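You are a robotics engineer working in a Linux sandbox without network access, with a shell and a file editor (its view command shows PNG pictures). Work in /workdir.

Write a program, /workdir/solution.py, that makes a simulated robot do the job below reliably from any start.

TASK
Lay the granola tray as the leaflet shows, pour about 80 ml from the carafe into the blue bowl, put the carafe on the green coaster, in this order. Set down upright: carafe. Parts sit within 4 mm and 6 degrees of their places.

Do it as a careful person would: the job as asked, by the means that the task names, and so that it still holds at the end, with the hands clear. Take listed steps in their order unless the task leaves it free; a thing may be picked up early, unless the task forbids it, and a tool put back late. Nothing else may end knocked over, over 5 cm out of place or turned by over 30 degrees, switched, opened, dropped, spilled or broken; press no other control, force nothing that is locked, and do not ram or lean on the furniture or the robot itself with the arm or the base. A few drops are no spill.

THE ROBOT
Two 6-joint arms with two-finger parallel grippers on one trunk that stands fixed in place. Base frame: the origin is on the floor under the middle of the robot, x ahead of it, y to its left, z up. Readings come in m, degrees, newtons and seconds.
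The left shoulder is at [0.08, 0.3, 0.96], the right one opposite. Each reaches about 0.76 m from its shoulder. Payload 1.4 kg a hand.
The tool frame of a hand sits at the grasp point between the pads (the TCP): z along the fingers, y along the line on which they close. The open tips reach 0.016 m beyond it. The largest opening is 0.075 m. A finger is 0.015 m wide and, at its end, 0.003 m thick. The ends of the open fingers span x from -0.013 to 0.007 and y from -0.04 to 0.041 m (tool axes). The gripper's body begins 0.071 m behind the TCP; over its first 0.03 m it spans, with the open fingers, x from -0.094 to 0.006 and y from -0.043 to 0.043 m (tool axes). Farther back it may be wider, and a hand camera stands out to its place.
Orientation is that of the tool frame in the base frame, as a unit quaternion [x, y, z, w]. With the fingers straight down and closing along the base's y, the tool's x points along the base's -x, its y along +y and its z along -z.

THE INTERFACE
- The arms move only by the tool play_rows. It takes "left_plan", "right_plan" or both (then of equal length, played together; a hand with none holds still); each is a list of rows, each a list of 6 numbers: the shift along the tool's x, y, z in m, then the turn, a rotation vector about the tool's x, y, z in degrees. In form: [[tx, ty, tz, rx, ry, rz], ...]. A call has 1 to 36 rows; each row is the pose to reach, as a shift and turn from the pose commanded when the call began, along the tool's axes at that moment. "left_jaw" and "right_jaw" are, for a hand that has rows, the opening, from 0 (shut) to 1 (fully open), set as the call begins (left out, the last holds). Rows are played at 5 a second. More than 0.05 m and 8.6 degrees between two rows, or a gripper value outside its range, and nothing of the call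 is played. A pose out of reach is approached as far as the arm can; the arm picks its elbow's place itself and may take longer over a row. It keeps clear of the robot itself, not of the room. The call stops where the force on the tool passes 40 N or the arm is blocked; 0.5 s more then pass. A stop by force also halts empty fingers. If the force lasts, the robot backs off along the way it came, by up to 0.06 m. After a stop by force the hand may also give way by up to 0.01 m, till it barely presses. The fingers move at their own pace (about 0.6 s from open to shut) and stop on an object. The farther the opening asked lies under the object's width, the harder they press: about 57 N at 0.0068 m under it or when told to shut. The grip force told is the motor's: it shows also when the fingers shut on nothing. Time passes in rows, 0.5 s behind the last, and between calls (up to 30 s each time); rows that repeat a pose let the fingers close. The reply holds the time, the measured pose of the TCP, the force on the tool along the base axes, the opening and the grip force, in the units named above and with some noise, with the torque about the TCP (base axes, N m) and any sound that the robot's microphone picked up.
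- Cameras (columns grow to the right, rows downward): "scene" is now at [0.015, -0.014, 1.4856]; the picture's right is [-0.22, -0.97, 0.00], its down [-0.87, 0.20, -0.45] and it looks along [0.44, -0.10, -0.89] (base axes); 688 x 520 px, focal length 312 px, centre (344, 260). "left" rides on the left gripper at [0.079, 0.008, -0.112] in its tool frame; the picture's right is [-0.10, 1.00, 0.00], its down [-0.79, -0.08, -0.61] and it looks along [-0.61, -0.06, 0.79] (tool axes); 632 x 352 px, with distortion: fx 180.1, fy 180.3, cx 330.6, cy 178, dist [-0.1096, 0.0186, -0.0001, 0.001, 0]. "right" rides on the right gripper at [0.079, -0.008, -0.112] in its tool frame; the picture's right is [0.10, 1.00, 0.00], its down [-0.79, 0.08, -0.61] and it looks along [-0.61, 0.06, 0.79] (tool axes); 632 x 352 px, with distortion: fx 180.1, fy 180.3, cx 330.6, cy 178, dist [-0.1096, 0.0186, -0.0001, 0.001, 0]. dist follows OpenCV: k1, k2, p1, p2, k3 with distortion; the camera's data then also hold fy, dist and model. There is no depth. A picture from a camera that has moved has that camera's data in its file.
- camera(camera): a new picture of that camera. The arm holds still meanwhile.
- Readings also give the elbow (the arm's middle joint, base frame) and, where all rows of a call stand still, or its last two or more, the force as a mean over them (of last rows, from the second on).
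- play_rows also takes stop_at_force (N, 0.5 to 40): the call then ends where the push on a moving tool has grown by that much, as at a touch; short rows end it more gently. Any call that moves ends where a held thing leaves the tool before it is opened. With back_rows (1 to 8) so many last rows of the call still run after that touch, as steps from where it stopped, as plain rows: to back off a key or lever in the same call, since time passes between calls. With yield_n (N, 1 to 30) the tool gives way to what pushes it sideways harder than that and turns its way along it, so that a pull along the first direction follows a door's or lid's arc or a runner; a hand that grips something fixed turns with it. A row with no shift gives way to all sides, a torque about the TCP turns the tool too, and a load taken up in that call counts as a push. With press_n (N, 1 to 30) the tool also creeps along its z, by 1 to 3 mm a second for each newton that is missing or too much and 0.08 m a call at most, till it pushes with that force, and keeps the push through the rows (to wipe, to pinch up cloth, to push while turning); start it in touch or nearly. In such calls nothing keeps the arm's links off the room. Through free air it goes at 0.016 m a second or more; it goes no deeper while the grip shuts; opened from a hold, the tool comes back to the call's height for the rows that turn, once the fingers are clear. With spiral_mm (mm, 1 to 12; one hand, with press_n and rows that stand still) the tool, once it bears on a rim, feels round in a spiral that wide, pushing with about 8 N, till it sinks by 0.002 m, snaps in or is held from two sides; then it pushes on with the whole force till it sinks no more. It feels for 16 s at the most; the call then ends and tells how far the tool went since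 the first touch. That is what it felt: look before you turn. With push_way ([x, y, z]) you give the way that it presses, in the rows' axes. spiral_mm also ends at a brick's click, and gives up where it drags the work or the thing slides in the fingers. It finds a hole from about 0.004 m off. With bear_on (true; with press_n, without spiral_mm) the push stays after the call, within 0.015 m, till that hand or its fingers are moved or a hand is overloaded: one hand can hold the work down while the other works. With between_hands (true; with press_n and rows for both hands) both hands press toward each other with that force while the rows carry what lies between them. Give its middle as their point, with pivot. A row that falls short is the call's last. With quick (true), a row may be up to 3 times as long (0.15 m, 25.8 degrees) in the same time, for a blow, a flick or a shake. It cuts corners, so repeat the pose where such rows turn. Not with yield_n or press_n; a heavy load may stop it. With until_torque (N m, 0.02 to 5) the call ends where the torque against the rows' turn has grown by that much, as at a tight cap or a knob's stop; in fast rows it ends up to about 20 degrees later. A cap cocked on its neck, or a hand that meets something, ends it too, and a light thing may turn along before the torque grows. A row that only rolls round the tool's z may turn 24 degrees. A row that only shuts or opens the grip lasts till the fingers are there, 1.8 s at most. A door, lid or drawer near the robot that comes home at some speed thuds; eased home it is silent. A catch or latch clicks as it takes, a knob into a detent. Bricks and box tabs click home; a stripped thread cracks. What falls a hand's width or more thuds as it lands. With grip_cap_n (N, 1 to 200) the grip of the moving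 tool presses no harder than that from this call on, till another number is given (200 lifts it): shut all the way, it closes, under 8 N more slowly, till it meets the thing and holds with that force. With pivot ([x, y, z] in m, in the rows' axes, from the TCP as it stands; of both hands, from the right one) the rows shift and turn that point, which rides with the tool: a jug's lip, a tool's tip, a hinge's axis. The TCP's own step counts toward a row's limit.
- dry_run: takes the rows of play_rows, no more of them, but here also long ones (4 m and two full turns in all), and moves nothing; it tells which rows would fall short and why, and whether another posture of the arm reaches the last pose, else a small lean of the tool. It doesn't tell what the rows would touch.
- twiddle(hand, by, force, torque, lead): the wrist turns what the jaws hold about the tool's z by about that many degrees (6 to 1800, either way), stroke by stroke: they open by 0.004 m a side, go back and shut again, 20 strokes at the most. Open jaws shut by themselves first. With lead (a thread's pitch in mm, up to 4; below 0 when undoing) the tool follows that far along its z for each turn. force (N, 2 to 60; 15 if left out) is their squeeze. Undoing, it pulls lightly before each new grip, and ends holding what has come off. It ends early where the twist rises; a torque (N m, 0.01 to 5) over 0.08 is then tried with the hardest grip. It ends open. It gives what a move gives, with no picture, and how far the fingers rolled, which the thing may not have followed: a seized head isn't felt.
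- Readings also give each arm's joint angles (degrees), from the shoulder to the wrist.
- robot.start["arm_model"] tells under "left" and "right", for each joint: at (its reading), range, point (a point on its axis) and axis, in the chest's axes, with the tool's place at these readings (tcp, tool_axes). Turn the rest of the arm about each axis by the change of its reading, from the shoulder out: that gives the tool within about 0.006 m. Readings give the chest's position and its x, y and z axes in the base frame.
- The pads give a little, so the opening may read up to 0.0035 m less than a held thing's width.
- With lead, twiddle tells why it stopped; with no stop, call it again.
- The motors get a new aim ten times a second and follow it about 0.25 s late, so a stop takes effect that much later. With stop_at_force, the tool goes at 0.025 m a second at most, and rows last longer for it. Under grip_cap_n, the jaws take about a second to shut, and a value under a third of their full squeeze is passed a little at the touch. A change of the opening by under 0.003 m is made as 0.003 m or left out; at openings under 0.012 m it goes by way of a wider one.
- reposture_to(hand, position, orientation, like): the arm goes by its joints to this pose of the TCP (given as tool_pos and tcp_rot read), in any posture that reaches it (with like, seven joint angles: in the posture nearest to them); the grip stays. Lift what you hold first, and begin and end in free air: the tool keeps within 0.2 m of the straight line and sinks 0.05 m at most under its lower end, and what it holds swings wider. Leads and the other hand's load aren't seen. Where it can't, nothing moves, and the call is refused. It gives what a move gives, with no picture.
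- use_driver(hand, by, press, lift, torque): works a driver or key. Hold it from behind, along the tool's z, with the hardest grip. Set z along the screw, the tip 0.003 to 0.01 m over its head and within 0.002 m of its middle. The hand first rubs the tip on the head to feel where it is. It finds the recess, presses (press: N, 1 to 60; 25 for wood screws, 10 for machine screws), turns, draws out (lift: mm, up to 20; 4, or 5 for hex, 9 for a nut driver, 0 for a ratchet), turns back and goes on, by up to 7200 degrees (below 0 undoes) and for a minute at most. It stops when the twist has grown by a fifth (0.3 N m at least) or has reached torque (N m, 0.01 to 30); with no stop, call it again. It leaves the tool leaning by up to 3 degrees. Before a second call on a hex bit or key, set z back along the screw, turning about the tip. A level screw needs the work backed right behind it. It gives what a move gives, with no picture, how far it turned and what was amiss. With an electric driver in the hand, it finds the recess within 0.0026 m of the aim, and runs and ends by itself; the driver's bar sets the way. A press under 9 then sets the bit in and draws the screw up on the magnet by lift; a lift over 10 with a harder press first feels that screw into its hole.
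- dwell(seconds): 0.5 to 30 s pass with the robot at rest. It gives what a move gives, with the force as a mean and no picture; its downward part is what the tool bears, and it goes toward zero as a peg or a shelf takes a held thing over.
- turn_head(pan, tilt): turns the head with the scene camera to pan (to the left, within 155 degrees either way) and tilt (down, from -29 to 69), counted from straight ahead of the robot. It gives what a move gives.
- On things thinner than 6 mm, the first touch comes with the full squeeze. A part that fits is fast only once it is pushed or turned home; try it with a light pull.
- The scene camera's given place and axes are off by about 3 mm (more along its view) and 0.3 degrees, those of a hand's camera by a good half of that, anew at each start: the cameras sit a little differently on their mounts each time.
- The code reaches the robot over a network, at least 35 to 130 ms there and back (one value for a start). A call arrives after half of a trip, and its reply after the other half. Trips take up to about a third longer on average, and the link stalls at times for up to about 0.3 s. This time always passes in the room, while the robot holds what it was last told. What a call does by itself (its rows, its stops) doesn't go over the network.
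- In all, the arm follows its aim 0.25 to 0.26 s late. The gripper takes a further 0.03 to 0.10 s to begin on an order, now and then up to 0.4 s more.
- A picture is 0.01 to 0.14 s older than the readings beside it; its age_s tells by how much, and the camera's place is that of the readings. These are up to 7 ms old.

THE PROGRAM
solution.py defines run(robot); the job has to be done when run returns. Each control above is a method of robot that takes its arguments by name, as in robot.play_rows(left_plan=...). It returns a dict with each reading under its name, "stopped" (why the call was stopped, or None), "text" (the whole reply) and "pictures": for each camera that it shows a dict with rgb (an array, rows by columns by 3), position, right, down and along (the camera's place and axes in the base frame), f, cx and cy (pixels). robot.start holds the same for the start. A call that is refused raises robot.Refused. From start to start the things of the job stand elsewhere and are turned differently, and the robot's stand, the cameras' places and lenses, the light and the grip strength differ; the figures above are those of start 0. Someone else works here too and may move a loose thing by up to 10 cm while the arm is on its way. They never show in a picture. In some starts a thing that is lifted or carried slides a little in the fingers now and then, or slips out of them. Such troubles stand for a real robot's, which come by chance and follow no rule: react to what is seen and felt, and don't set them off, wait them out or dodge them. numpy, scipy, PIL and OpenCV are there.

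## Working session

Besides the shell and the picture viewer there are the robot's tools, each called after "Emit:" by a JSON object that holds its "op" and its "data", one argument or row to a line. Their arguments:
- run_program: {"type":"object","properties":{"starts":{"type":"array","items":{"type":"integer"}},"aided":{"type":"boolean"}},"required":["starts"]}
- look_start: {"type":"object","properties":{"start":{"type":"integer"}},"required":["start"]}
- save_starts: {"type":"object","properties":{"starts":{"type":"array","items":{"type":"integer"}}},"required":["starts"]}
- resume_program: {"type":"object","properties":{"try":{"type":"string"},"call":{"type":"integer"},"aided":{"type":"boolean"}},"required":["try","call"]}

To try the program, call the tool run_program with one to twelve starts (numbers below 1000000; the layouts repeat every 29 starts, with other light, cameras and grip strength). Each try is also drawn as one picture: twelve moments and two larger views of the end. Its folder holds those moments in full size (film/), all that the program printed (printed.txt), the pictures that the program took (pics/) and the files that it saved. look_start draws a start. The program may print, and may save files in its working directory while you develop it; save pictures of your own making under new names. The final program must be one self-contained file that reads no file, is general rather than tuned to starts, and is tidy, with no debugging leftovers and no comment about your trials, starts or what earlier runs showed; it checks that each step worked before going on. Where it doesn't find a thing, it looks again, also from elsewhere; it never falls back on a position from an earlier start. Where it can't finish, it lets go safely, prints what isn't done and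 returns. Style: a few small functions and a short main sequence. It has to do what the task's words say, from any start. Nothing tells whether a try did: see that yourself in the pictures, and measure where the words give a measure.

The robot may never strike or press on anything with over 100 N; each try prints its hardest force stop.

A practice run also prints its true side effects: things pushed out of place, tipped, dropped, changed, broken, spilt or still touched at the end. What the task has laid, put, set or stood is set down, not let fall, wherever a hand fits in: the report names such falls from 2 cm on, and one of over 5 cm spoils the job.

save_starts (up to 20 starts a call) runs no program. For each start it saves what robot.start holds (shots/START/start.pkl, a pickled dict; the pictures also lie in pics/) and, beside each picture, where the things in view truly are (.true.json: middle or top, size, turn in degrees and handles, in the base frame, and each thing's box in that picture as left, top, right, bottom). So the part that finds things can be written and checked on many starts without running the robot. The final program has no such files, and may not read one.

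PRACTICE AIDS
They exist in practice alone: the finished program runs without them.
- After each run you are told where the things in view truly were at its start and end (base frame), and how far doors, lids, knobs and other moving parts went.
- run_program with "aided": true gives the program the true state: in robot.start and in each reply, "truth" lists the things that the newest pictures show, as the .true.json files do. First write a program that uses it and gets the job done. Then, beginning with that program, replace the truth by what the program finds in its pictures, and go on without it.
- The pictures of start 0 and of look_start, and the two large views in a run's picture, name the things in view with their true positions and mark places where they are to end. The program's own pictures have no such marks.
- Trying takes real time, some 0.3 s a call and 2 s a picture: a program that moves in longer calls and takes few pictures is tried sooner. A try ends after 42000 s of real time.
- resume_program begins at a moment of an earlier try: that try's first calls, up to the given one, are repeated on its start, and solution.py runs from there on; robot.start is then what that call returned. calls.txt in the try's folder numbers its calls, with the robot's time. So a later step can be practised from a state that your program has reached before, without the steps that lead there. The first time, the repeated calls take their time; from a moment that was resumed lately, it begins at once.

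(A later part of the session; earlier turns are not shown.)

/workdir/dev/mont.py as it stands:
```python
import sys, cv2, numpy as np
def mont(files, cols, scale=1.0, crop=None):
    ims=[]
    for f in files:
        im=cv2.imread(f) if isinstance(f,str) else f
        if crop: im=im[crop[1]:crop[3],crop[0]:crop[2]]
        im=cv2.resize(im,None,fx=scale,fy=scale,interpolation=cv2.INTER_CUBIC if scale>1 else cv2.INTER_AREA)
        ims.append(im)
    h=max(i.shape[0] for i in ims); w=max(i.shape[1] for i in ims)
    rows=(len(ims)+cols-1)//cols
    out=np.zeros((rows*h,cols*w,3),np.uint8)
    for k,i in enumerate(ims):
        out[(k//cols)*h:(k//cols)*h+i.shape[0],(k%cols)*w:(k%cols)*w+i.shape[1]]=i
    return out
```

View /workdir/runs/003_start6/pics/000_scene.png

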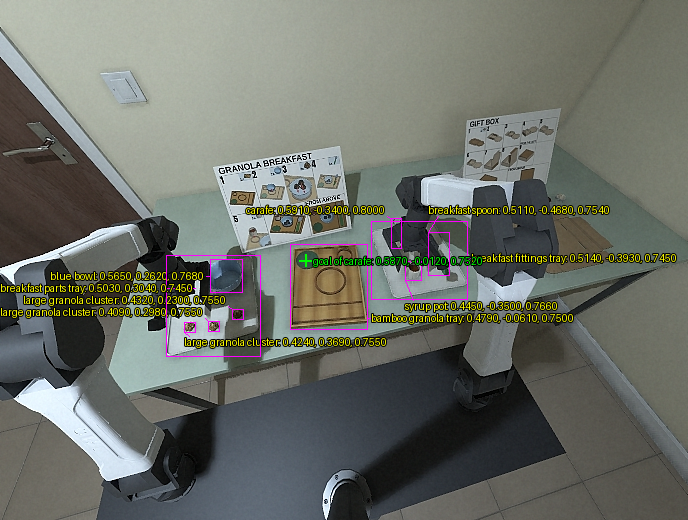

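```bash
cd /workdir; python3 -c "
import sys; sys.path.insert(0,'dev')
from mont import *
cv2.imwrite('dev/b.png',mont(['shots/%d/pics/000_scene.png'%i for i in [12,13,14,16,18,19,21,22,23,26,27,28]],3,0.9,(0,0,688,420)))
import json
for i in [14,21,22,1]:
  for t in json.load(open('shots/%d/pics/000_scene.true.json'%i))['things']:
    if 'bar' in t['name'] or 'leaf' in t['name']: print(i,t)
"; python3 - <<'E'
import json,numpy as np
for i in range(29):
    T={}
    for c in ['scene','left','right']:
        for t in json.load(open(f'/workdir/shots/{i}/pics/000_{c}.true.json'))['things']:
            T[t['name']]=t
    tr=T['bamboo granola tray']; co=T.get('green coaster')
    if co:
        a=np.radians(tr['yaw']); R=np.array([[np.cos(a),np.sin(a)],[-np.sin(a),np.cos(a)]])
        print(i,np.round(R@(np.array(co['top'][:2])-tr['centre'][:2]),4), tr['size'], T['carafe']['size'] if 'carafe' in T else None, T['blue bowl']['size'], T['breakfast spoon']['size'], T.get('breakfast leaflet',{}).get('centre'), T.get('breakfast leaflet',{}).get('size'))
E
```

```text
14 {'name': 'breakfast leaflet', 'centre': [0.738, 0.1, 0.873], 'size': [0.42, 0.193, 0.265], 'yaw': -87.0, 'tilt': 0, 'foot_top_z': [0.74, 1.005], 'box': [258, 87, 425, 209]}
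14 {'name': 'granola bar', 'centre': [0.61, -0.67, 0.748], 'size': [0.028, 0.062, 0.017], 'yaw': -87.0, 'tilt': 0, 'foot_top_z': [0.74, 0.757], 'box': [599, 226, 612, 241]}
21 {'name': 'granola bar', 'centre': [0.66, -0.77, 0.748], 'size': [0.028, 0.062, 0.017], 'yaw': -87.0, 'tilt': 0, 'foot_top_z': [0.74, 0.757], 'box': [538, 202, 556, 218]}
22 {'name': 'breakfast leaflet', 'centre': [0.68, 0.127, 0.873], 'size': [0.42, 0.193, 0.265], 'yaw': -91.0, 'tilt': 0, 'foot_top_z': [0.74, 1.005], 'box': [258, 51, 421, 183]}
22 {'name': 'granola bar', 'centre': [0.56, -0.67, 0.748], 'size': [0.028, 0.062, 0.017], 'yaw': -87.0, 'tilt': 0, 'foot_top_z': [0.74, 0.757], 'box': [582, 200, 590, 210]}
1 {'name': 'breakfast leaflet', 'centre': [0.684, -0.045, 0.873], 'size': [0.42, 0.193, 0.265], 'yaw': -92.0, 'tilt': 0, 'foot_top_z': [0.74, 1.005], 'box': [183, 35, 387, 195]}
0 [-0.1002 -0.0652] [0.3, 0.23, 0.02] [0.052, 0.052, 0.112] [0.12, 0.118, 0.048] [0.198, 0.041, 0.022] None None
1 [-0.0999 -0.0658] [0.3, 0.23, 0.02] [0.052, 0.052, 0.112] [0.12, 0.118, 0.048] [0.198, 0.041, 0.022] [0.684, -0.045, 0.873] [0.42, 0.193, 0.265]
2 [-0.0998 -0.0645] [0.3, 0.23, 0.02] [0.052, 0.052, 0.112] [0.12, 0.118, 0.048] [0.198, 0.041, 0.022] [0.793, -0.165, 0.873] [0.42, 0.193, 0.265]
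3 [-0.0999 -0.0647] [0.3, 0.23, 0.02] [0.052, 0.052, 0.112] [0.12, 0.118, 0.048] [0.198, 0.041, 0.022] [0.779, 0.095, 0.873] [0.42, 0.193, 0.265]
4 [-0.1004 -0.0651] [0.3, 0.23, 0.02] [0.052, 0.052, 0.112] [0.12, 0.118, 0.048] [0.198, 0.041, 0.022] [0.776, -0.175, 0.873] [0.42, 0.193, 0.265]
5 [-0.0997 -0.0653] [0.3, 0.23, 0.02] [0.052, 0.052, 0.112] [0.12, 0.118, 0.048] [0.198, 0.041, 0.022] None None
6 [-0.099  -0.0653] [0.3, 0.23, 0.02] [0.052, 0.052, 0.112] [0.12, 0.118, 0.048] [0.198, 0.041, 0.022] None None
7 [-0.1002 -0.0653] [0.3, 0.23, 0.02] [0.052, 0.052, 0.112] [0.12, 0.118, 0.048] [0.198, 0.041, 0.022] [0.663, -0.032, 0.873] [0.42, 0.193, 0.265]
8 [-0.1008 -0.0644] [0.3, 0.23, 0.02] [0.052, 0.052, 0.112] [0.12, 0.118, 0.048] [0.198, 0.041, 0.022] [0.768, 0.09, 0.873] [0.42, 0.193, 0.265]
9 [-0.1001 -0.0645] [0.3, 0.23, 0.02] [0.052, 0.052, 0.112] [0.12, 0.118, 0.048] [0.198, 0.041, 0.022] [0.666, -0.046, 0.873] [0.42, 0.193, 0.265]
10 [-0.0998 -0.0652] [0.3, 0.23, 0.02] [0.052, 0.052, 0.112] [0.12, 0.118, 0.048] [0.198, 0.041, 0.022] [0.739, 0.029, 0.873] [0.42, 0.193, 0.265]
11 [-0.0995 -0.0649] [0.3, 0.23, 0.02] [0.052, 0.052, 0.112] [0.12, 0.118, 0.048] [0.198, 0.041, 0.022] None None
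12 [-0.1007 -0.0641] [0.3, 0.23, 0.02] [0.052, 0.052, 0.112] [0.12, 0.118, 0.048] [0.198, 0.041, 0.022] [0.742, -0.073, 0.873] [0.42, 0.193, 0.265]
13 [-0.0994 -0.0653] [0.3, 0.23, 0.02] [0.052, 0.052, 0.112] [0.12, 0.118, 0.048] [0.198, 0.041, 0.022] [0.79, 0.115, 0.873] [0.42, 0.193, 0.265]
14 [-0.0996 -0.0662] [0.3, 0.23, 0.02] [0.052, 0.052, 0.112] [0.12, 0.118, 0.048] [0.198, 0.041, 0.022] [0.738, 0.1, 0.873] [0.42, 0.193, 0.265]
15 [-0.1006 -0.0645] [0.3, 0.23, 0.02] [0.052, 0.052, 0.112] [0.12, 0.118, 0.048] [0.198, 0.041, 0.022] [0.722, 0.003, 0.873] [0.42, 0.193, 0.265]
16 [-0.1    -0.0642] [0.3, 0.23, 0.02] [0.052, 0.052, 0.112] [0.12, 0.118, 0.048] [0.198, 0.041, 0.022] None None
17 [-0.1001 -0.0655] [0.3, 0.23, 0.02] [0.052, 0.052, 0.112] [0.12, 0.118, 0.048] [0.198, 0.041, 0.022] None None
18 [-0.1   -0.064] [0.3, 0.23, 0.02] [0.052, 0.052, 0.112] [0.12, 0.118, 0.048] [0.198, 0.041, 0.022] [0.676, 0.083, 0.873] [0.42, 0.193, 0.265]
19 [-0.1002 -0.0645] [0.3, 0.23, 0.02] [0.052, 0.052, 0.112] [0.12, 0.118, 0.048] [0.198, 0.041, 0.022] None None
20 [-0.1003 -0.0641] [0.3, 0.23, 0.02] [0.052, 0.052, 0.112] [0.12, 0.118, 0.048] [0.198, 0.041, 0.022] [0.742, -0.129, 0.873] [0.42, 0.193, 0.265]
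21 [-0.1003 -0.0645] [0.3, 0.23, 0.02] [0.052, 0.052, 0.112] [0.12, 0.118, 0.048] [0.198, 0.041, 0.022] None None
22 [-0.1008 -0.0643] [0.3, 0.23, 0.02] [0.052, 0.052, 0.112] [0.12, 0.118, 0.048] [0.198, 0.041, 0.022] [0.68, 0.127, 0.873] [0.42, 0.193, 0.265]
23 [-0.0988 -0.0659] [0.3, 0.23, 0.02] [0.052, 0.052, 0.112] [0.12, 0.118, 0.048] [0.198, 0.041, 0.022] [0.735, 0.106, 0.873] [0.42, 0.193, 0.265]
24 [-0.0993 -0.065 ] [0.3, 0.23, 0.02] [0.052, 0.052, 0.112] [0.12, 0.118, 0.048] [0.198, 0.041, 0.022] None None
25 [-0.1005 -0.0652] [0.3, 0.23, 0.02] [0.052, 0.052, 0.112] [0.12, 0.118, 0.048] [0.198, 0.041, 0.022] [0.743, -0.099, 0.873] [0.42, 0.193, 0.265]
26 [-0.1002 -0.0645] [0.3, 0.23, 0.02] [0.052, 0.052, 0.112] [0.12, 0.118, 0.048] [0.198, 0.041, 0.022] [0.733, -0.011, 0.873] [0.42, 0.193, 0.265]
27 [-0.1    -0.0645] [0.3, 0.23, 0.02] [0.052, 0.052, 0.112] [0.12, 0.118, 0.048] [0.198, 0.041, 0.022] None None
28 [-0.1001 -0.0646] [0.3, 0.23, 0.02] [0.052, 0.052, 0.112] [0.12, 0.118, 0.048] [0.198, 0.041, 0.022] None None
```

View /workdir/dev/b.png

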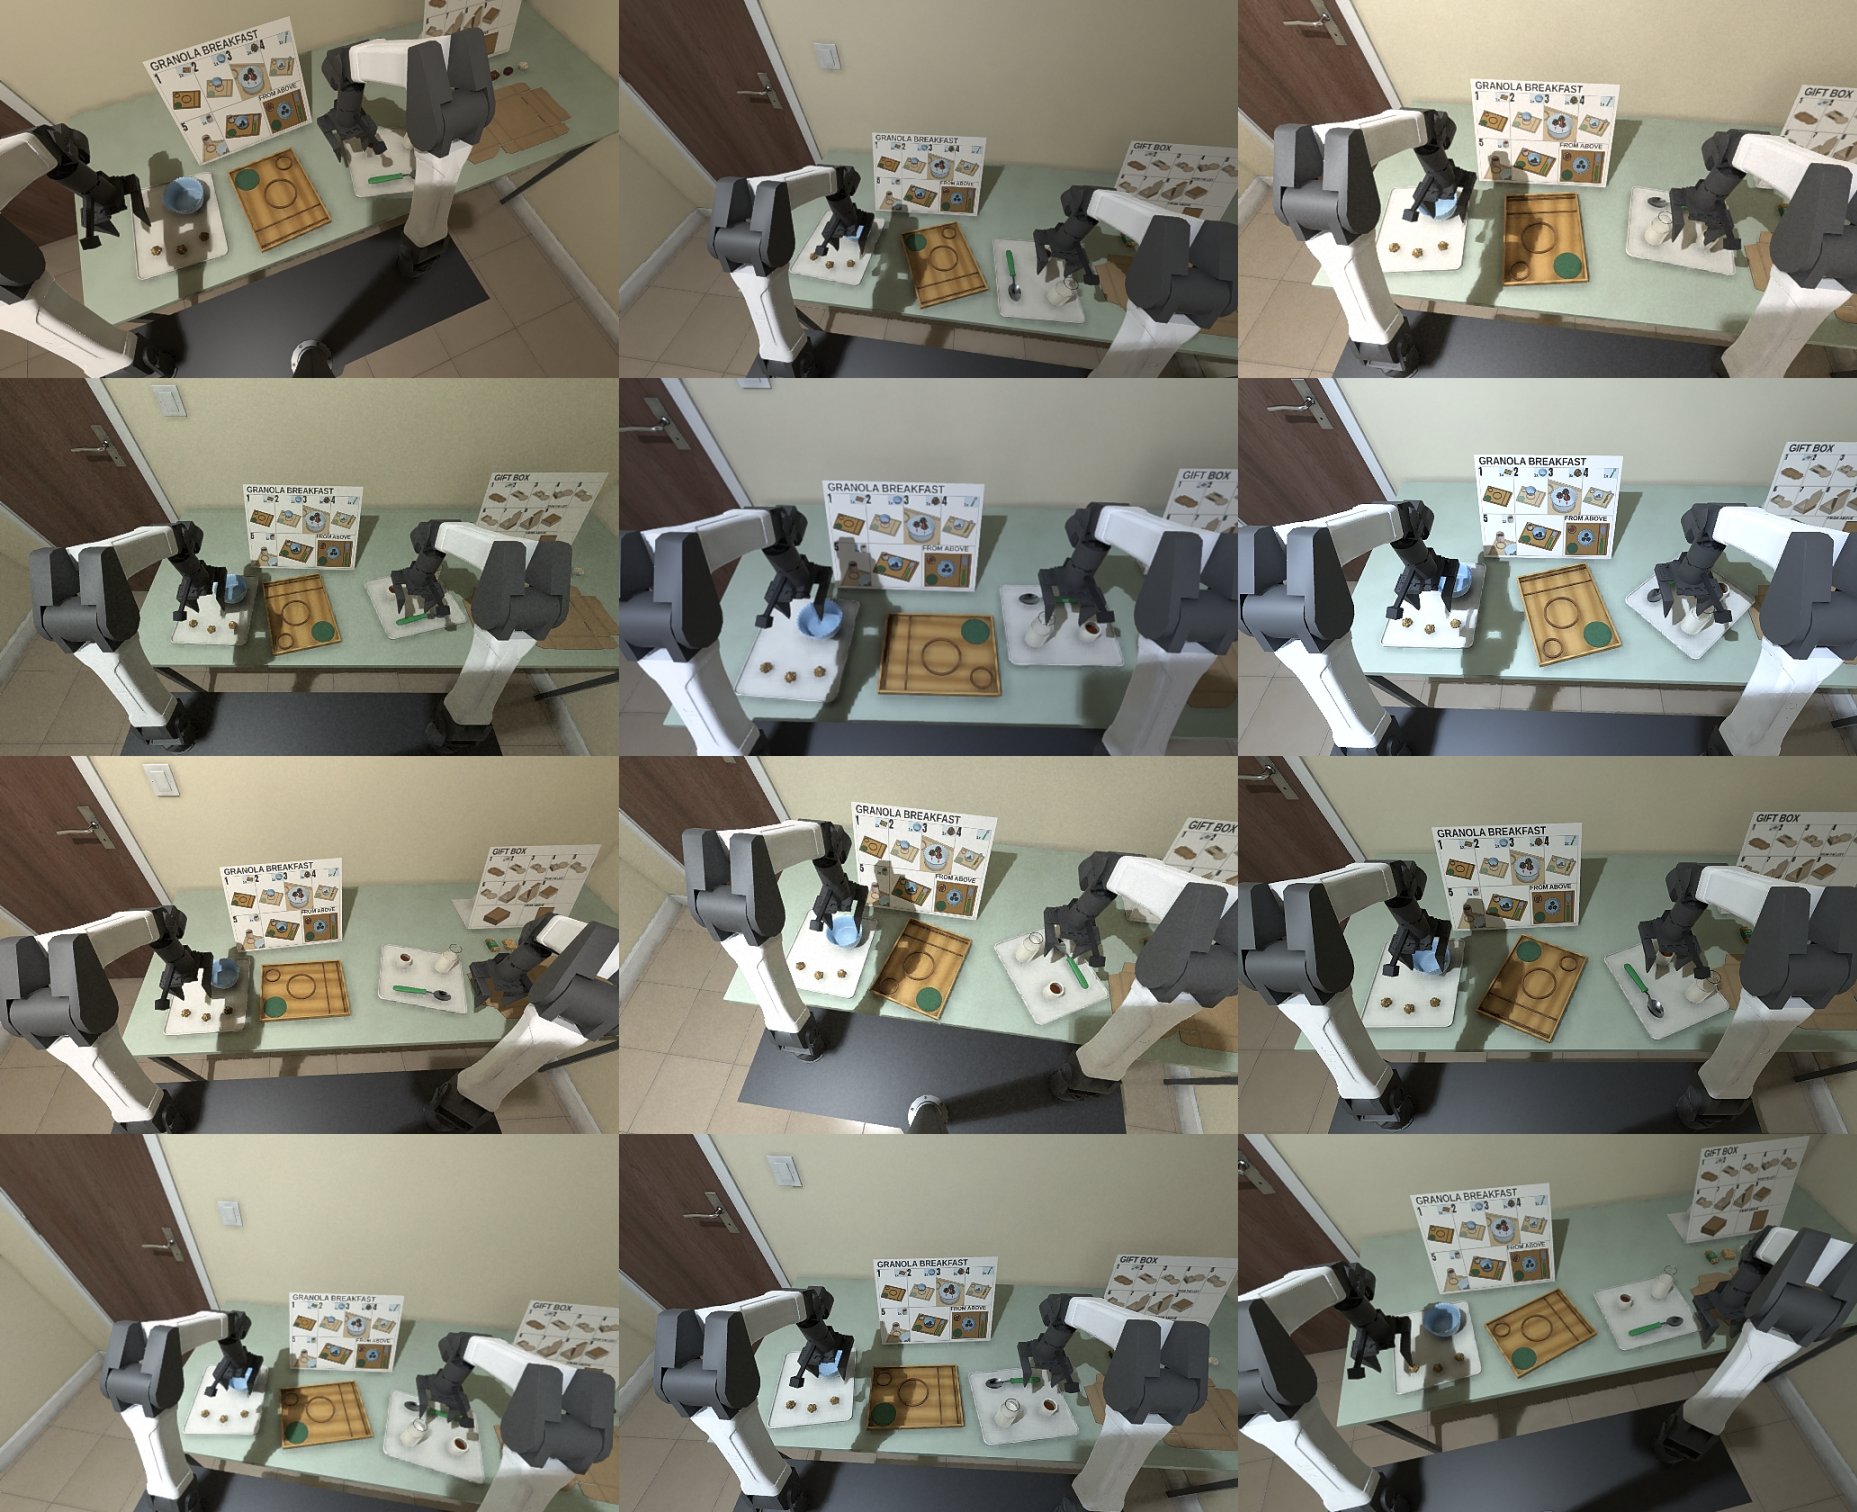

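```bash
cd /workdir; cat > dev/base.py <<'E'
import pickle, numpy as np, cv2
from scipy.spatial.transform import Rotation as Rot

def rv(v): return Rot.from_rotvec(np.asarray(v,float)).as_matrix()
def logR(R): return Rot.from_matrix(R).as_rotvec()
def Rz(d): return rv([0,0,np.radians(d)])
def Ry(d): return rv([0,np.radians(d),0])
def Rx(d): return rv([np.radians(d),0,0])
def pose(R,p):
    T=np.eye(4); T[:3,:3]=R; T[:3,3]=p; return T
inv=np.linalg.inv
DOWN=np.diag([-1.,1,-1])
def tool(p,az=0,lean=0,roll=0):
    return pose(Rz(az)@Ry(-lean)@DOWN@Rz(roll),p)
def reading(r,h): return pose(Rot.from_quat(r[h+'_tcp_rot']).as_matrix(),r[h+'_tool_pos'])
def campose(p):
    M=np.column_stack([p['right'],p['down'],p['along']]); u,_,v=np.linalg.svd(M)
    return pose(u@v,p['position'])
J=[0,1,3,4,5,6]
class Arm:
    def __init__(s,start,h):
        m=start['arm_model'][h]; c=np.array(start['chest position'])
        s.q0=np.radians(m['at'])[J]; s.lim=np.radians(m['range'])[J]
        s.pt=np.array(m['point'])[J]+c; a=np.array(m['axis'])[J]; s.ax=a/np.linalg.norm(a,axis=1)[:,None]
        u,_,v=np.linalg.svd(np.array(m['tool_axes']).T); s.T0=pose(u@v,np.array(m['tcp'])+c)
    def fk(s,q,full=False):
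        T=np.eye(4); P=[];A=[]
        for i in range(6):
            P.append(T[:3,:3]@s.pt[i]+T[:3,3]); A.append(T[:3,:3]@s.ax[i])
            R=cv2.Rodrigues(s.ax[i]*(q[i]-s.q0[i]))[0]
            T=T@pose(R,s.pt[i]-R@s.pt[i])
        T=T@s.T0
        return (T,np.array(P),np.array(A)) if full else T
    def jac(s,q):
        T,P,A=s.fk(q,True)
        return T,np.vstack([np.cross(A,T[:3,3]-P).T,A.T])
    def ik(s,G,q=None):
        q=s.q0.copy() if q is None else q.copy()
        for it in range(60):
            T,Jm=s.jac(q)
            e=np.r_[G[:3,3]-T[:3,3],logR(G[:3,:3]@T[:3,:3].T)]
            if np.abs(e).max()<1e-5: break
            d=np.linalg.solve(Jm.T@Jm+1e-4*np.eye(6),Jm.T@e)
            q=np.clip(q+d*min(1,0.4/np.abs(d).max()),s.lim[:,0],s.lim[:,1])
        return q,np.abs(e).max()
class Bot:
    def __init__(s,robot):
        s.r=robot; s.last=robot.start; s.log=[('start',None,robot.start)]
        s.arm={h:Arm(robot.start,h) for h in ('left','right')}
    def call(s,name,**k):
        r=getattr(s.r,name)(**k); s.log.append((name,k,r))
        if 'left_tool_pos' in r: s.last=r
        if r.get('stopped'): print('STOP',name,r['stopped'])
        return r
    def T(s,h): return reading(s.last,h)
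    def q(s,h): return np.radians(s.last[h+'_joint angles'])[J]
    def move(s,h,G,step=0.03,turn=7,hold=1,**k):
        T=s.T(h); D=inv(T)@G; w=logR(D[:3,:3])
        n=int(max(1,np.ceil(np.linalg.norm(D[:3,3])/step),np.ceil(np.degrees(np.linalg.norm(w))/turn)))
        rows=[[float(x) for x in np.r_[D[:3,3]*f,np.degrees(w)*f]] for f in np.arange(1,n+1)/n]
        rows+=[rows[-1]]*hold
        r=s.call('play_rows',**{h+'_plan':rows},**k)
        E=s.T(h); print(h,'err mm',np.round((E[:3,3]-G[:3,3])*1e3,1),'deg',np.round(np.degrees(logR(E[:3,:3]@G[:3,:3].T)),1),'F',r[h+'_ft_force'],'t',r['time_s'],list(r.get('pictures',{})))
        return r
    def cam(s,c): return s.call('camera',camera=c)
    def save(s,f='log.pkl'): pickle.dump(s.log,open(f,'wb'))
E
cat > solution.py <<'E'
import sys,os; sys.path.insert(0,'/workdir/dev')
from base import *
def run(robot):
    print(os.getcwd(), [k for k in robot.start], robot.start.get('truth'))
    b=Bot(robot)
    try:
        r=b.move('left',tool([0.42,0.25,0.92],0,0)); print(r['text']); r=b.cam('left'); print(r.keys(), r['text'])
        b.move('left',tool([0.46,0.25,0.81],0,0)); b.cam('left')
        b.move('left',tool([0.46,0.25,0.88],0,0))
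        b.move('left',tool([0.60,0.19,0.85],-10,25)); b.cam('left')
        b.move('left',tool([0.48,0.05,0.88],-30,10)); b.cam('left')
        b.move('left',tool([0.50,-0.08,0.85],-40,25)); b.cam('left')
        b.move('left',tool([0.50,-0.08,0.82],-40,35)); b.cam('left'); b.cam('scene')
        b.move('left',tool([0.40,0.30,0.92],0,0))
        b.move('right',tool([0.40,-0.50,0.92],-20,0)); b.cam('right')
        b.move('right',tool([0.50,-0.55,0.84],-20,10)); b.cam('right')
        b.move('right',tool([0.47,-0.42,0.83],-15,10)); b.cam('right')
        b.move('right',tool([0.55,-0.44,0.88],-15,45)); b.cam('right')
        b.move('right',tool([0.58,-0.44,0.88],-15,65)); b.cam('right')
        b.move('right',tool([0.50,-0.30,0.95],0,30))
        b.move('right',tool([0.64,-0.20,0.92],10,45)); b.cam('right')
        b.move('right',tool([0.68,-0.22,0.90],0,55)); b.cam('right'); b.cam('scene')
        r=b.call('dry_run',right_plan=[[0,0,0.3,0,0,0]]); print(r)
    finally: b.save()
E
python3 - <<'E'
import sys; sys.path.insert(0,'/workdir/dev')
from base import *
s=pickle.load(open('/workdir/shots/0/start.pkl','rb'))
for h in ['left','right']:
    a=Arm(s,h); print(np.round(a.T0-reading(s,h),4))
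a=Arm(s,'left')
for p in [([0.46,0.25,0.81],0,0),([0.60,0.19,0.85],-10,25),([0.48,0.05,0.88],-30,10),([0.50,-0.08,0.85],-40,25),([0.50,-0.08,0.82],-40,35)]:
    q,e=a.ik(tool(*p)); print(np.degrees(q).round(),e)
a=Arm(s,'right')
for p in [([0.50,-0.55,0.84],-20,10),([0.55,-0.44,0.88],-15,45),([0.58,-0.44,0.88],-15,65),([0.64,-0.20,0.92],10,45),([0.68,-0.22,0.90],0,55)]:
    q,e=a.ik(tool(*p)); print(np.degrees(q).round(),e)
# leaflet corners in start 0
p=s['pictures']['scene']; C=campose(p)
for u,v in [(258,167),(389,145)]:
    d=C[:3,:3]@[(u-p['cx'])/p['f'],(v-p['cy'])/p['f'],1]; print(C[:3,3]+d*(0.74-C[2,3])/d[2])
E
```

```text
[[-0.     -0.0011 -0.0014  0.0004]
 [-0.0011  0.     -0.0012  0.    ]
 [ 0.0013 -0.0012 -0.     -0.0001]
 [ 0.      0.      0.      0.    ]]
[[-0.     -0.0004  0.0002  0.    ]
 [-0.0005 -0.     -0.0006 -0.0001]
 [-0.0002 -0.0006  0.      0.0001]
 [ 0.      0.      0.      0.    ]]
[ 6. 47. 78. 55. 90.  6.] 6.903583727402296e-06
[12. 56. 53. 46. 91.  1.] 4.399917274189313e-06
[31. 56. 44. 70. 90.  1.] 9.222563257083038e-06
[41. 72. 21. 62. 90.  1.] 6.574488717658866e-06
[41. 55. 64. 25. 91.  1.] 2.4052047925549047e-06
[-29.  63.  40.  67.  88.  -9.] 3.994386069738898e-06
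[-16.  28. 102.   5.  89.  -1.] 1.6049013107366505e-07
[-15.  30. 116. -30.  90.  -0.] 5.942872217667983e-07
[10. 43. 68. 24. 90. -0.] 1.5648664342116092e-07
[ 9. 47. 73.  6. 97.  5.] 3.7811523734276875e-07
[0.75635648 0.0918714  0.74      ]
[ 0.75483589 -0.33556914  0.74      ]
```

Emit:
{"op": "run_program", "data": {
  "starts": [0],
  "aided": true
}}

```text
start 0: the program ran to its end; ended at 30 s after 32 calls; force stops 0; side effects: none; picture: runs/004_start0/film.png
truly, at the start (base frame, m): blue bowl middle [0.607, 0.191, 0.768], turned -94.0 degrees; breakfast spoon middle [0.5, -0.549, 0.754], turned -19.0 degrees; syrup pot middle [0.472, -0.417, 0.766], turned -109.0 degrees; large granola cluster middle [0.48, 0.314, 0.755], turned -94.0 degrees; large granola cluster middle [0.456, 0.246, 0.755], turned -44.0 degrees; large granola cluster middle [0.471, 0.175, 0.755], turned 6.0 degrees; bamboo granola tray middle [0.506, -0.115, 0.75], turned -104.0 degrees; carafe middle [0.614, -0.451, 0.8], turned -109.0 degrees; green coaster top [0.467, -0.002, 0.752], turned 76.0 degrees; breakfast parts tray middle [0.55, 0.24, 0.745], turned -94.0 degrees; breakfast fittings tray middle [0.525, -0.478, 0.745], turned -109.0 degrees
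truly, at the end (base frame, m): blue bowl middle [0.607, 0.191, 0.768], turned -94.0 degrees; breakfast spoon middle [0.5, -0.549, 0.754], turned -19.0 degrees; syrup pot middle [0.472, -0.417, 0.766], turned -109.0 degrees; large granola cluster middle [0.48, 0.314, 0.755], turned -94.0 degrees; large granola cluster middle [0.456, 0.246, 0.755], turned -44.0 degrees; large granola cluster middle [0.471, 0.175, 0.755], turned 6.0 degrees; bamboo granola tray middle [0.506, -0.115, 0.75], turned -104.0 degrees; carafe middle [0.614, -0.451, 0.8], turned -109.0 degrees; green coaster top [0.467, -0.002, 0.752], turned 76.0 degrees; breakfast leaflet middle [0.844, -0.116, 0.873], turned -90.0 degrees; breakfast parts tray middle [0.55, 0.24, 0.745], turned -94.0 degrees; breakfast fittings tray middle [0.525, -0.478, 0.745], turned -109.0 degrees
0.8] t 20.9 []
right err mm [-0.8  0.5  1.5] deg [ 0.   0.2 -0. ] F [4.3, -1.6, -0.7] t 22.9 []
right err mm [ 4.  -4.5 22.7] deg [-1.1 -2.2 -0.1] F [0.5, -1.2, 1.9] t 24.4 []
right err mm [ -0.4   1.3 -11.6] deg [ 0.2 -0.4 -0.2] F [-2.8, 0.1, -2.1] t 26.4 []
right err mm [-7.9 -2.6  3.3] deg [ 0.2  1.8 -0.8] F [-5.3, -1.4, -0.8] t 28.3 []
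right err mm [ 8.4  7.8 14.5] deg [ 0.2 -1.5  1.5] F [0.7, -0.4, 0.5] t 29.8 []
{'stopped': None, 'text': 'right hand would fall short: row 1 (row 1: the arm is stretched; short by 0.212 m and 0.0 degrees; no clear posture reaches the last pose from here)', 'right hand would fall short': 'row 1 (row 1: the arm is stretched; short by 0.212 m and 0.0 degrees; no clear posture reaches the last pose from here)', 'truth': [{'name': 'blue bowl', 'centre': [0.607, 0.191, 0.768], 'size': [0.12, 0.118, 0.048], 'yaw': -94.0, 'tilt': 0, 'foot_top_z': [0.744, 0.792]}, {'name': 'breakfast spoon', 'centre': [0.5, -0.549, 0.754], 'size': [0.198, 0.041, 0.022], 'yaw': -19.0, 'tilt': 0, 'foot_top_z': [0.743, 0.766]}, {'name': 'syrup pot', 'centre': [0.472, -0.417, 0.766], 'size': [0.045, 0.045, 0.044], 'yaw': -109.0, 'tilt': 0, 'foot_top_z': [0.744, 0.788]}, {'name': 'large granola cluster', 'centre': [0.48, 0.314, 0.755], 'size': [0.029, 0.03, 0.023], 'yaw': -94.0, 'tilt': 0, 'foot_top_z': [0.744, 0.767]}, {'name': 'large granola cluster', 'centre': [0.456, 0.246, 0.755], 'size': [0.029, 0.03, 0.023], 'yaw': -44.0, 'tilt': 0, 'foot_top_z': [0.744, 0.767]}, {'name': 'large granola cluster', 'centre': [0.471, 0.175, 0.755], 'size': [0.029, 0.03, 0.023], 'yaw': 6.0, 'tilt': 0, 'foot_top_z': [0.744, 0.767]}, {'name': 'bamboo granola tray', 'centre': [0.506, -0.115, 0.75], 'size': [0.3, 0.23, 0.02], 'yaw': -104.0, 'tilt': 0, 'foot_top_z': [0.74, 0.76]}, {'name': 'carafe', 'centre': [0.614, -0.451, 0.8], 'size': [0.052, 0.052, 0.112], 'yaw': -109.0, 'tilt': 0, 'foot_top_z': [0.744, 0.856]}, {'name': 'green coaster', 'top': [0.467, -0.002, 0.752], 'size': [0.072, 0.072], 'yaw': 76.0}, {'name': 'breakfast leaflet', 'centre': [0.844, -0.116, 0.873], 'size': [0.42, 0.193, 0.265], 'yaw': -90.0, 'tilt':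 0, 'foot_top_z': [0.74, 1.005]}, {'name': 'breakfast parts tray', 'centre': [0.55, 0.24, 0.745], 'size': [0.26, 0.3, 0.011], 'yaw': -94.0, 'tilt': 0, 'foot_top_z': [0.74, 0.751]}, {'name': 'breakfast fittings tray', 'centre': [0.525, -0.478, 0.745], 'size': [0.26, 0.3, 0.011], 'yaw': -109.0, 'tilt': 0, 'foot_top_z': [0.74, 0.751]}], 'pictures': {}}
```

```bash
cd /workdir; ls runs/004_start0 runs/004_start0/pics; cut -c1-330 runs/004_start0/printed.txt | grep -v "^{" | head -75; head -5 runs/004_start0/calls.txt; python3 -c "
import sys,glob; sys.path.insert(0,'dev')
from mont import *
f=sorted(glob.glob('runs/004_start0/pics/*left.png'))
cv2.imwrite('dev/a.png',mont(f[-6:],2,1.5))
f=sorted(glob.glob('runs/004_start0/pics/*right.png'))
cv2.imwrite('dev/b.png',mont(f[-6:],2,1.5))
"
```

```text
runs/004_start0:
calls.txt
film
film.png
log.pkl
pics
printed.txt
solution.py

runs/004_start0/pics:
000_left.json
000_left.png
000_right.json
000_right.png
000_scene.json
000_scene.png
002_left.json
002_left.png
004_left.json
004_left.png
008_left.json
008_left.png
010_left.json
010_left.png
012_left.json
012_left.png
015_left.json
015_left.png
016_scene.json
016_scene.png
020_right.json
020_right.png
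022_right.json
022_right.png
024_right.json
024_right.png
027_right.json
027_right.png
029_right.json
029_right.png
033_right.json
033_right.png
035_right.json
035_right.png
036_scene.json
036_scene.png
/workdir/runs/004_start0 ['stopped', 'text', 'time_s', 'left_tool_pos', 'left_tcp_rot', 'left_ft_force', 'left_torque', 'left_opening', 'left_grip_force', 'left_joint angles', 'left_elbow', 'right_tool_pos', 'right_tcp_rot', 'right_ft_force', 'right_torque', 'right_opening', 'right_grip_force', 'right_joint angles', 'right_elbow
left err mm [-0.2  3.4  2.7] deg [ 0.  -1.  -0.5] F [-5.1, 0.9, -1.2] t 1.4 []
time_s: 1.4
left_tool_pos: [0.4198, 0.2534, 0.9227]
left_tcp_rot: [0.004, 1.0, 0.0, 0.009]
left_ft_force: [-5.1, 0.9, -1.2]
left_torque: [-0.02, -0.04, -0.04]
left_opening: 0.0749
left_grip_force: 0.1
left_joint angles: [6.7, 29.8, 0.0, 79.7, 69.4, 90.1, 6.1]
left_elbow: [0.21, 0.282, 1.189]
right_tool_pos: [0.301, -0.5587, 0.884]
right_tcp_rot: [0.007, 1.0, -0.007, 0.003]
right_ft_force: [0.2, 0.4, 0.5]
right_torque: [-0.02, 0.02, 0.0]
right_opening: 0.0749
right_grip_force: 0.0
right_joint angles: [-42.2, 26.9, 0.0, 93.1, 59.1, 90.4, -41.4]
right_elbow: [0.163, -0.394, 1.195]
left joints allow a turn about the tool's z of: [130.0, -110.0]
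chest position: [0.0002, 0.0, 0.9599]
chest axes: [[1.0, 0.0, 0.0], [0.0, 1.0, 0.0], [0.0, 0.0, 1.0]]
head pan, tilt: [-13.0, 63.4]
dict_keys(['stopped', 'text', 'taken', 'truth', 'pictures']) taken
left err mm [-7.  -0.5  0.5] deg [0.2 1.6 0. ] F [-3.5, 1.1, 0.3] t 3.0 []
left err mm [  2.   -0.8 -17.8] deg [0.2 0.9 0.1] F [-1.3, 0.0, -2.0] t 4.4 []
left err mm [-1.4  1.5 24.3] deg [-1.1 -0.6  1.3] F [-5.0, 1.5, 0.4] t 6.4 []
left err mm [ 1.3 -2.5 -2.5] deg [-0.5 -1.4 -0.3] F [-6.4, 3.7, -0.7] t 8.7 []
left err mm [ 3.1  2.3 -2.6] deg [0.1 0.1 0.1] F [-1.7, 1.5, 0.1] t 10.5 []
left err mm [ -5.1   8.4 -22.6] deg [2.3 2.8 0.2] F [5.1, -2.8, -1.2] t 11.7 []
left err mm [ -0.3  -4.6 -10.3] deg [-1.5 -0.3 -0.2] F [-0.6, 0.2, -1.3] t 15.4 []
right err mm [-0.6 -2.   3.1] deg [-0.6 -0.9  1. ] F [-5.1, 2.5, -1.9] t 17.2 []
right err mm [-8.7 -0.7  2. ] deg [ 0.2  1.8 -0.9] F [-5.7, 2.2, -0.6] t 19.1 []
right err mm [  3.6   2.  -17.2] deg [0.9 1.1 0.6] F [4.5, -0.6, -0.8] t 20.9 []
right err mm [-0.8  0.5  1.5] deg [ 0.   0.2 -0. ] F [4.3, -1.6, -0.7] t 22.9 []
right err mm [ 4.  -4.5 22.7] deg [-1.1 -2.2 -0.1] F [0.5, -1.2, 1.9] t 24.4 []
right err mm [ -0.4   1.3 -11.6] deg [ 0.2 -0.4 -0.2] F [-2.8, 0.1, -2.1] t 26.4 []
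right err mm [-7.9 -2.6  3.3] deg [ 0.2  1.8 -0.8] F [-5.3, -1.4, -0.8] t 28.3 []
right err mm [ 8.4  7.8 14.5] deg [ 0.2 -1.5  1.5] F [0.7, -0.4, 0.5] t 29.8 []
1 1.4 s play_rows
2 1.4 s camera
3 3.0 s play_rows
4 3.0 s camera
5 4.4 s play_rows
```

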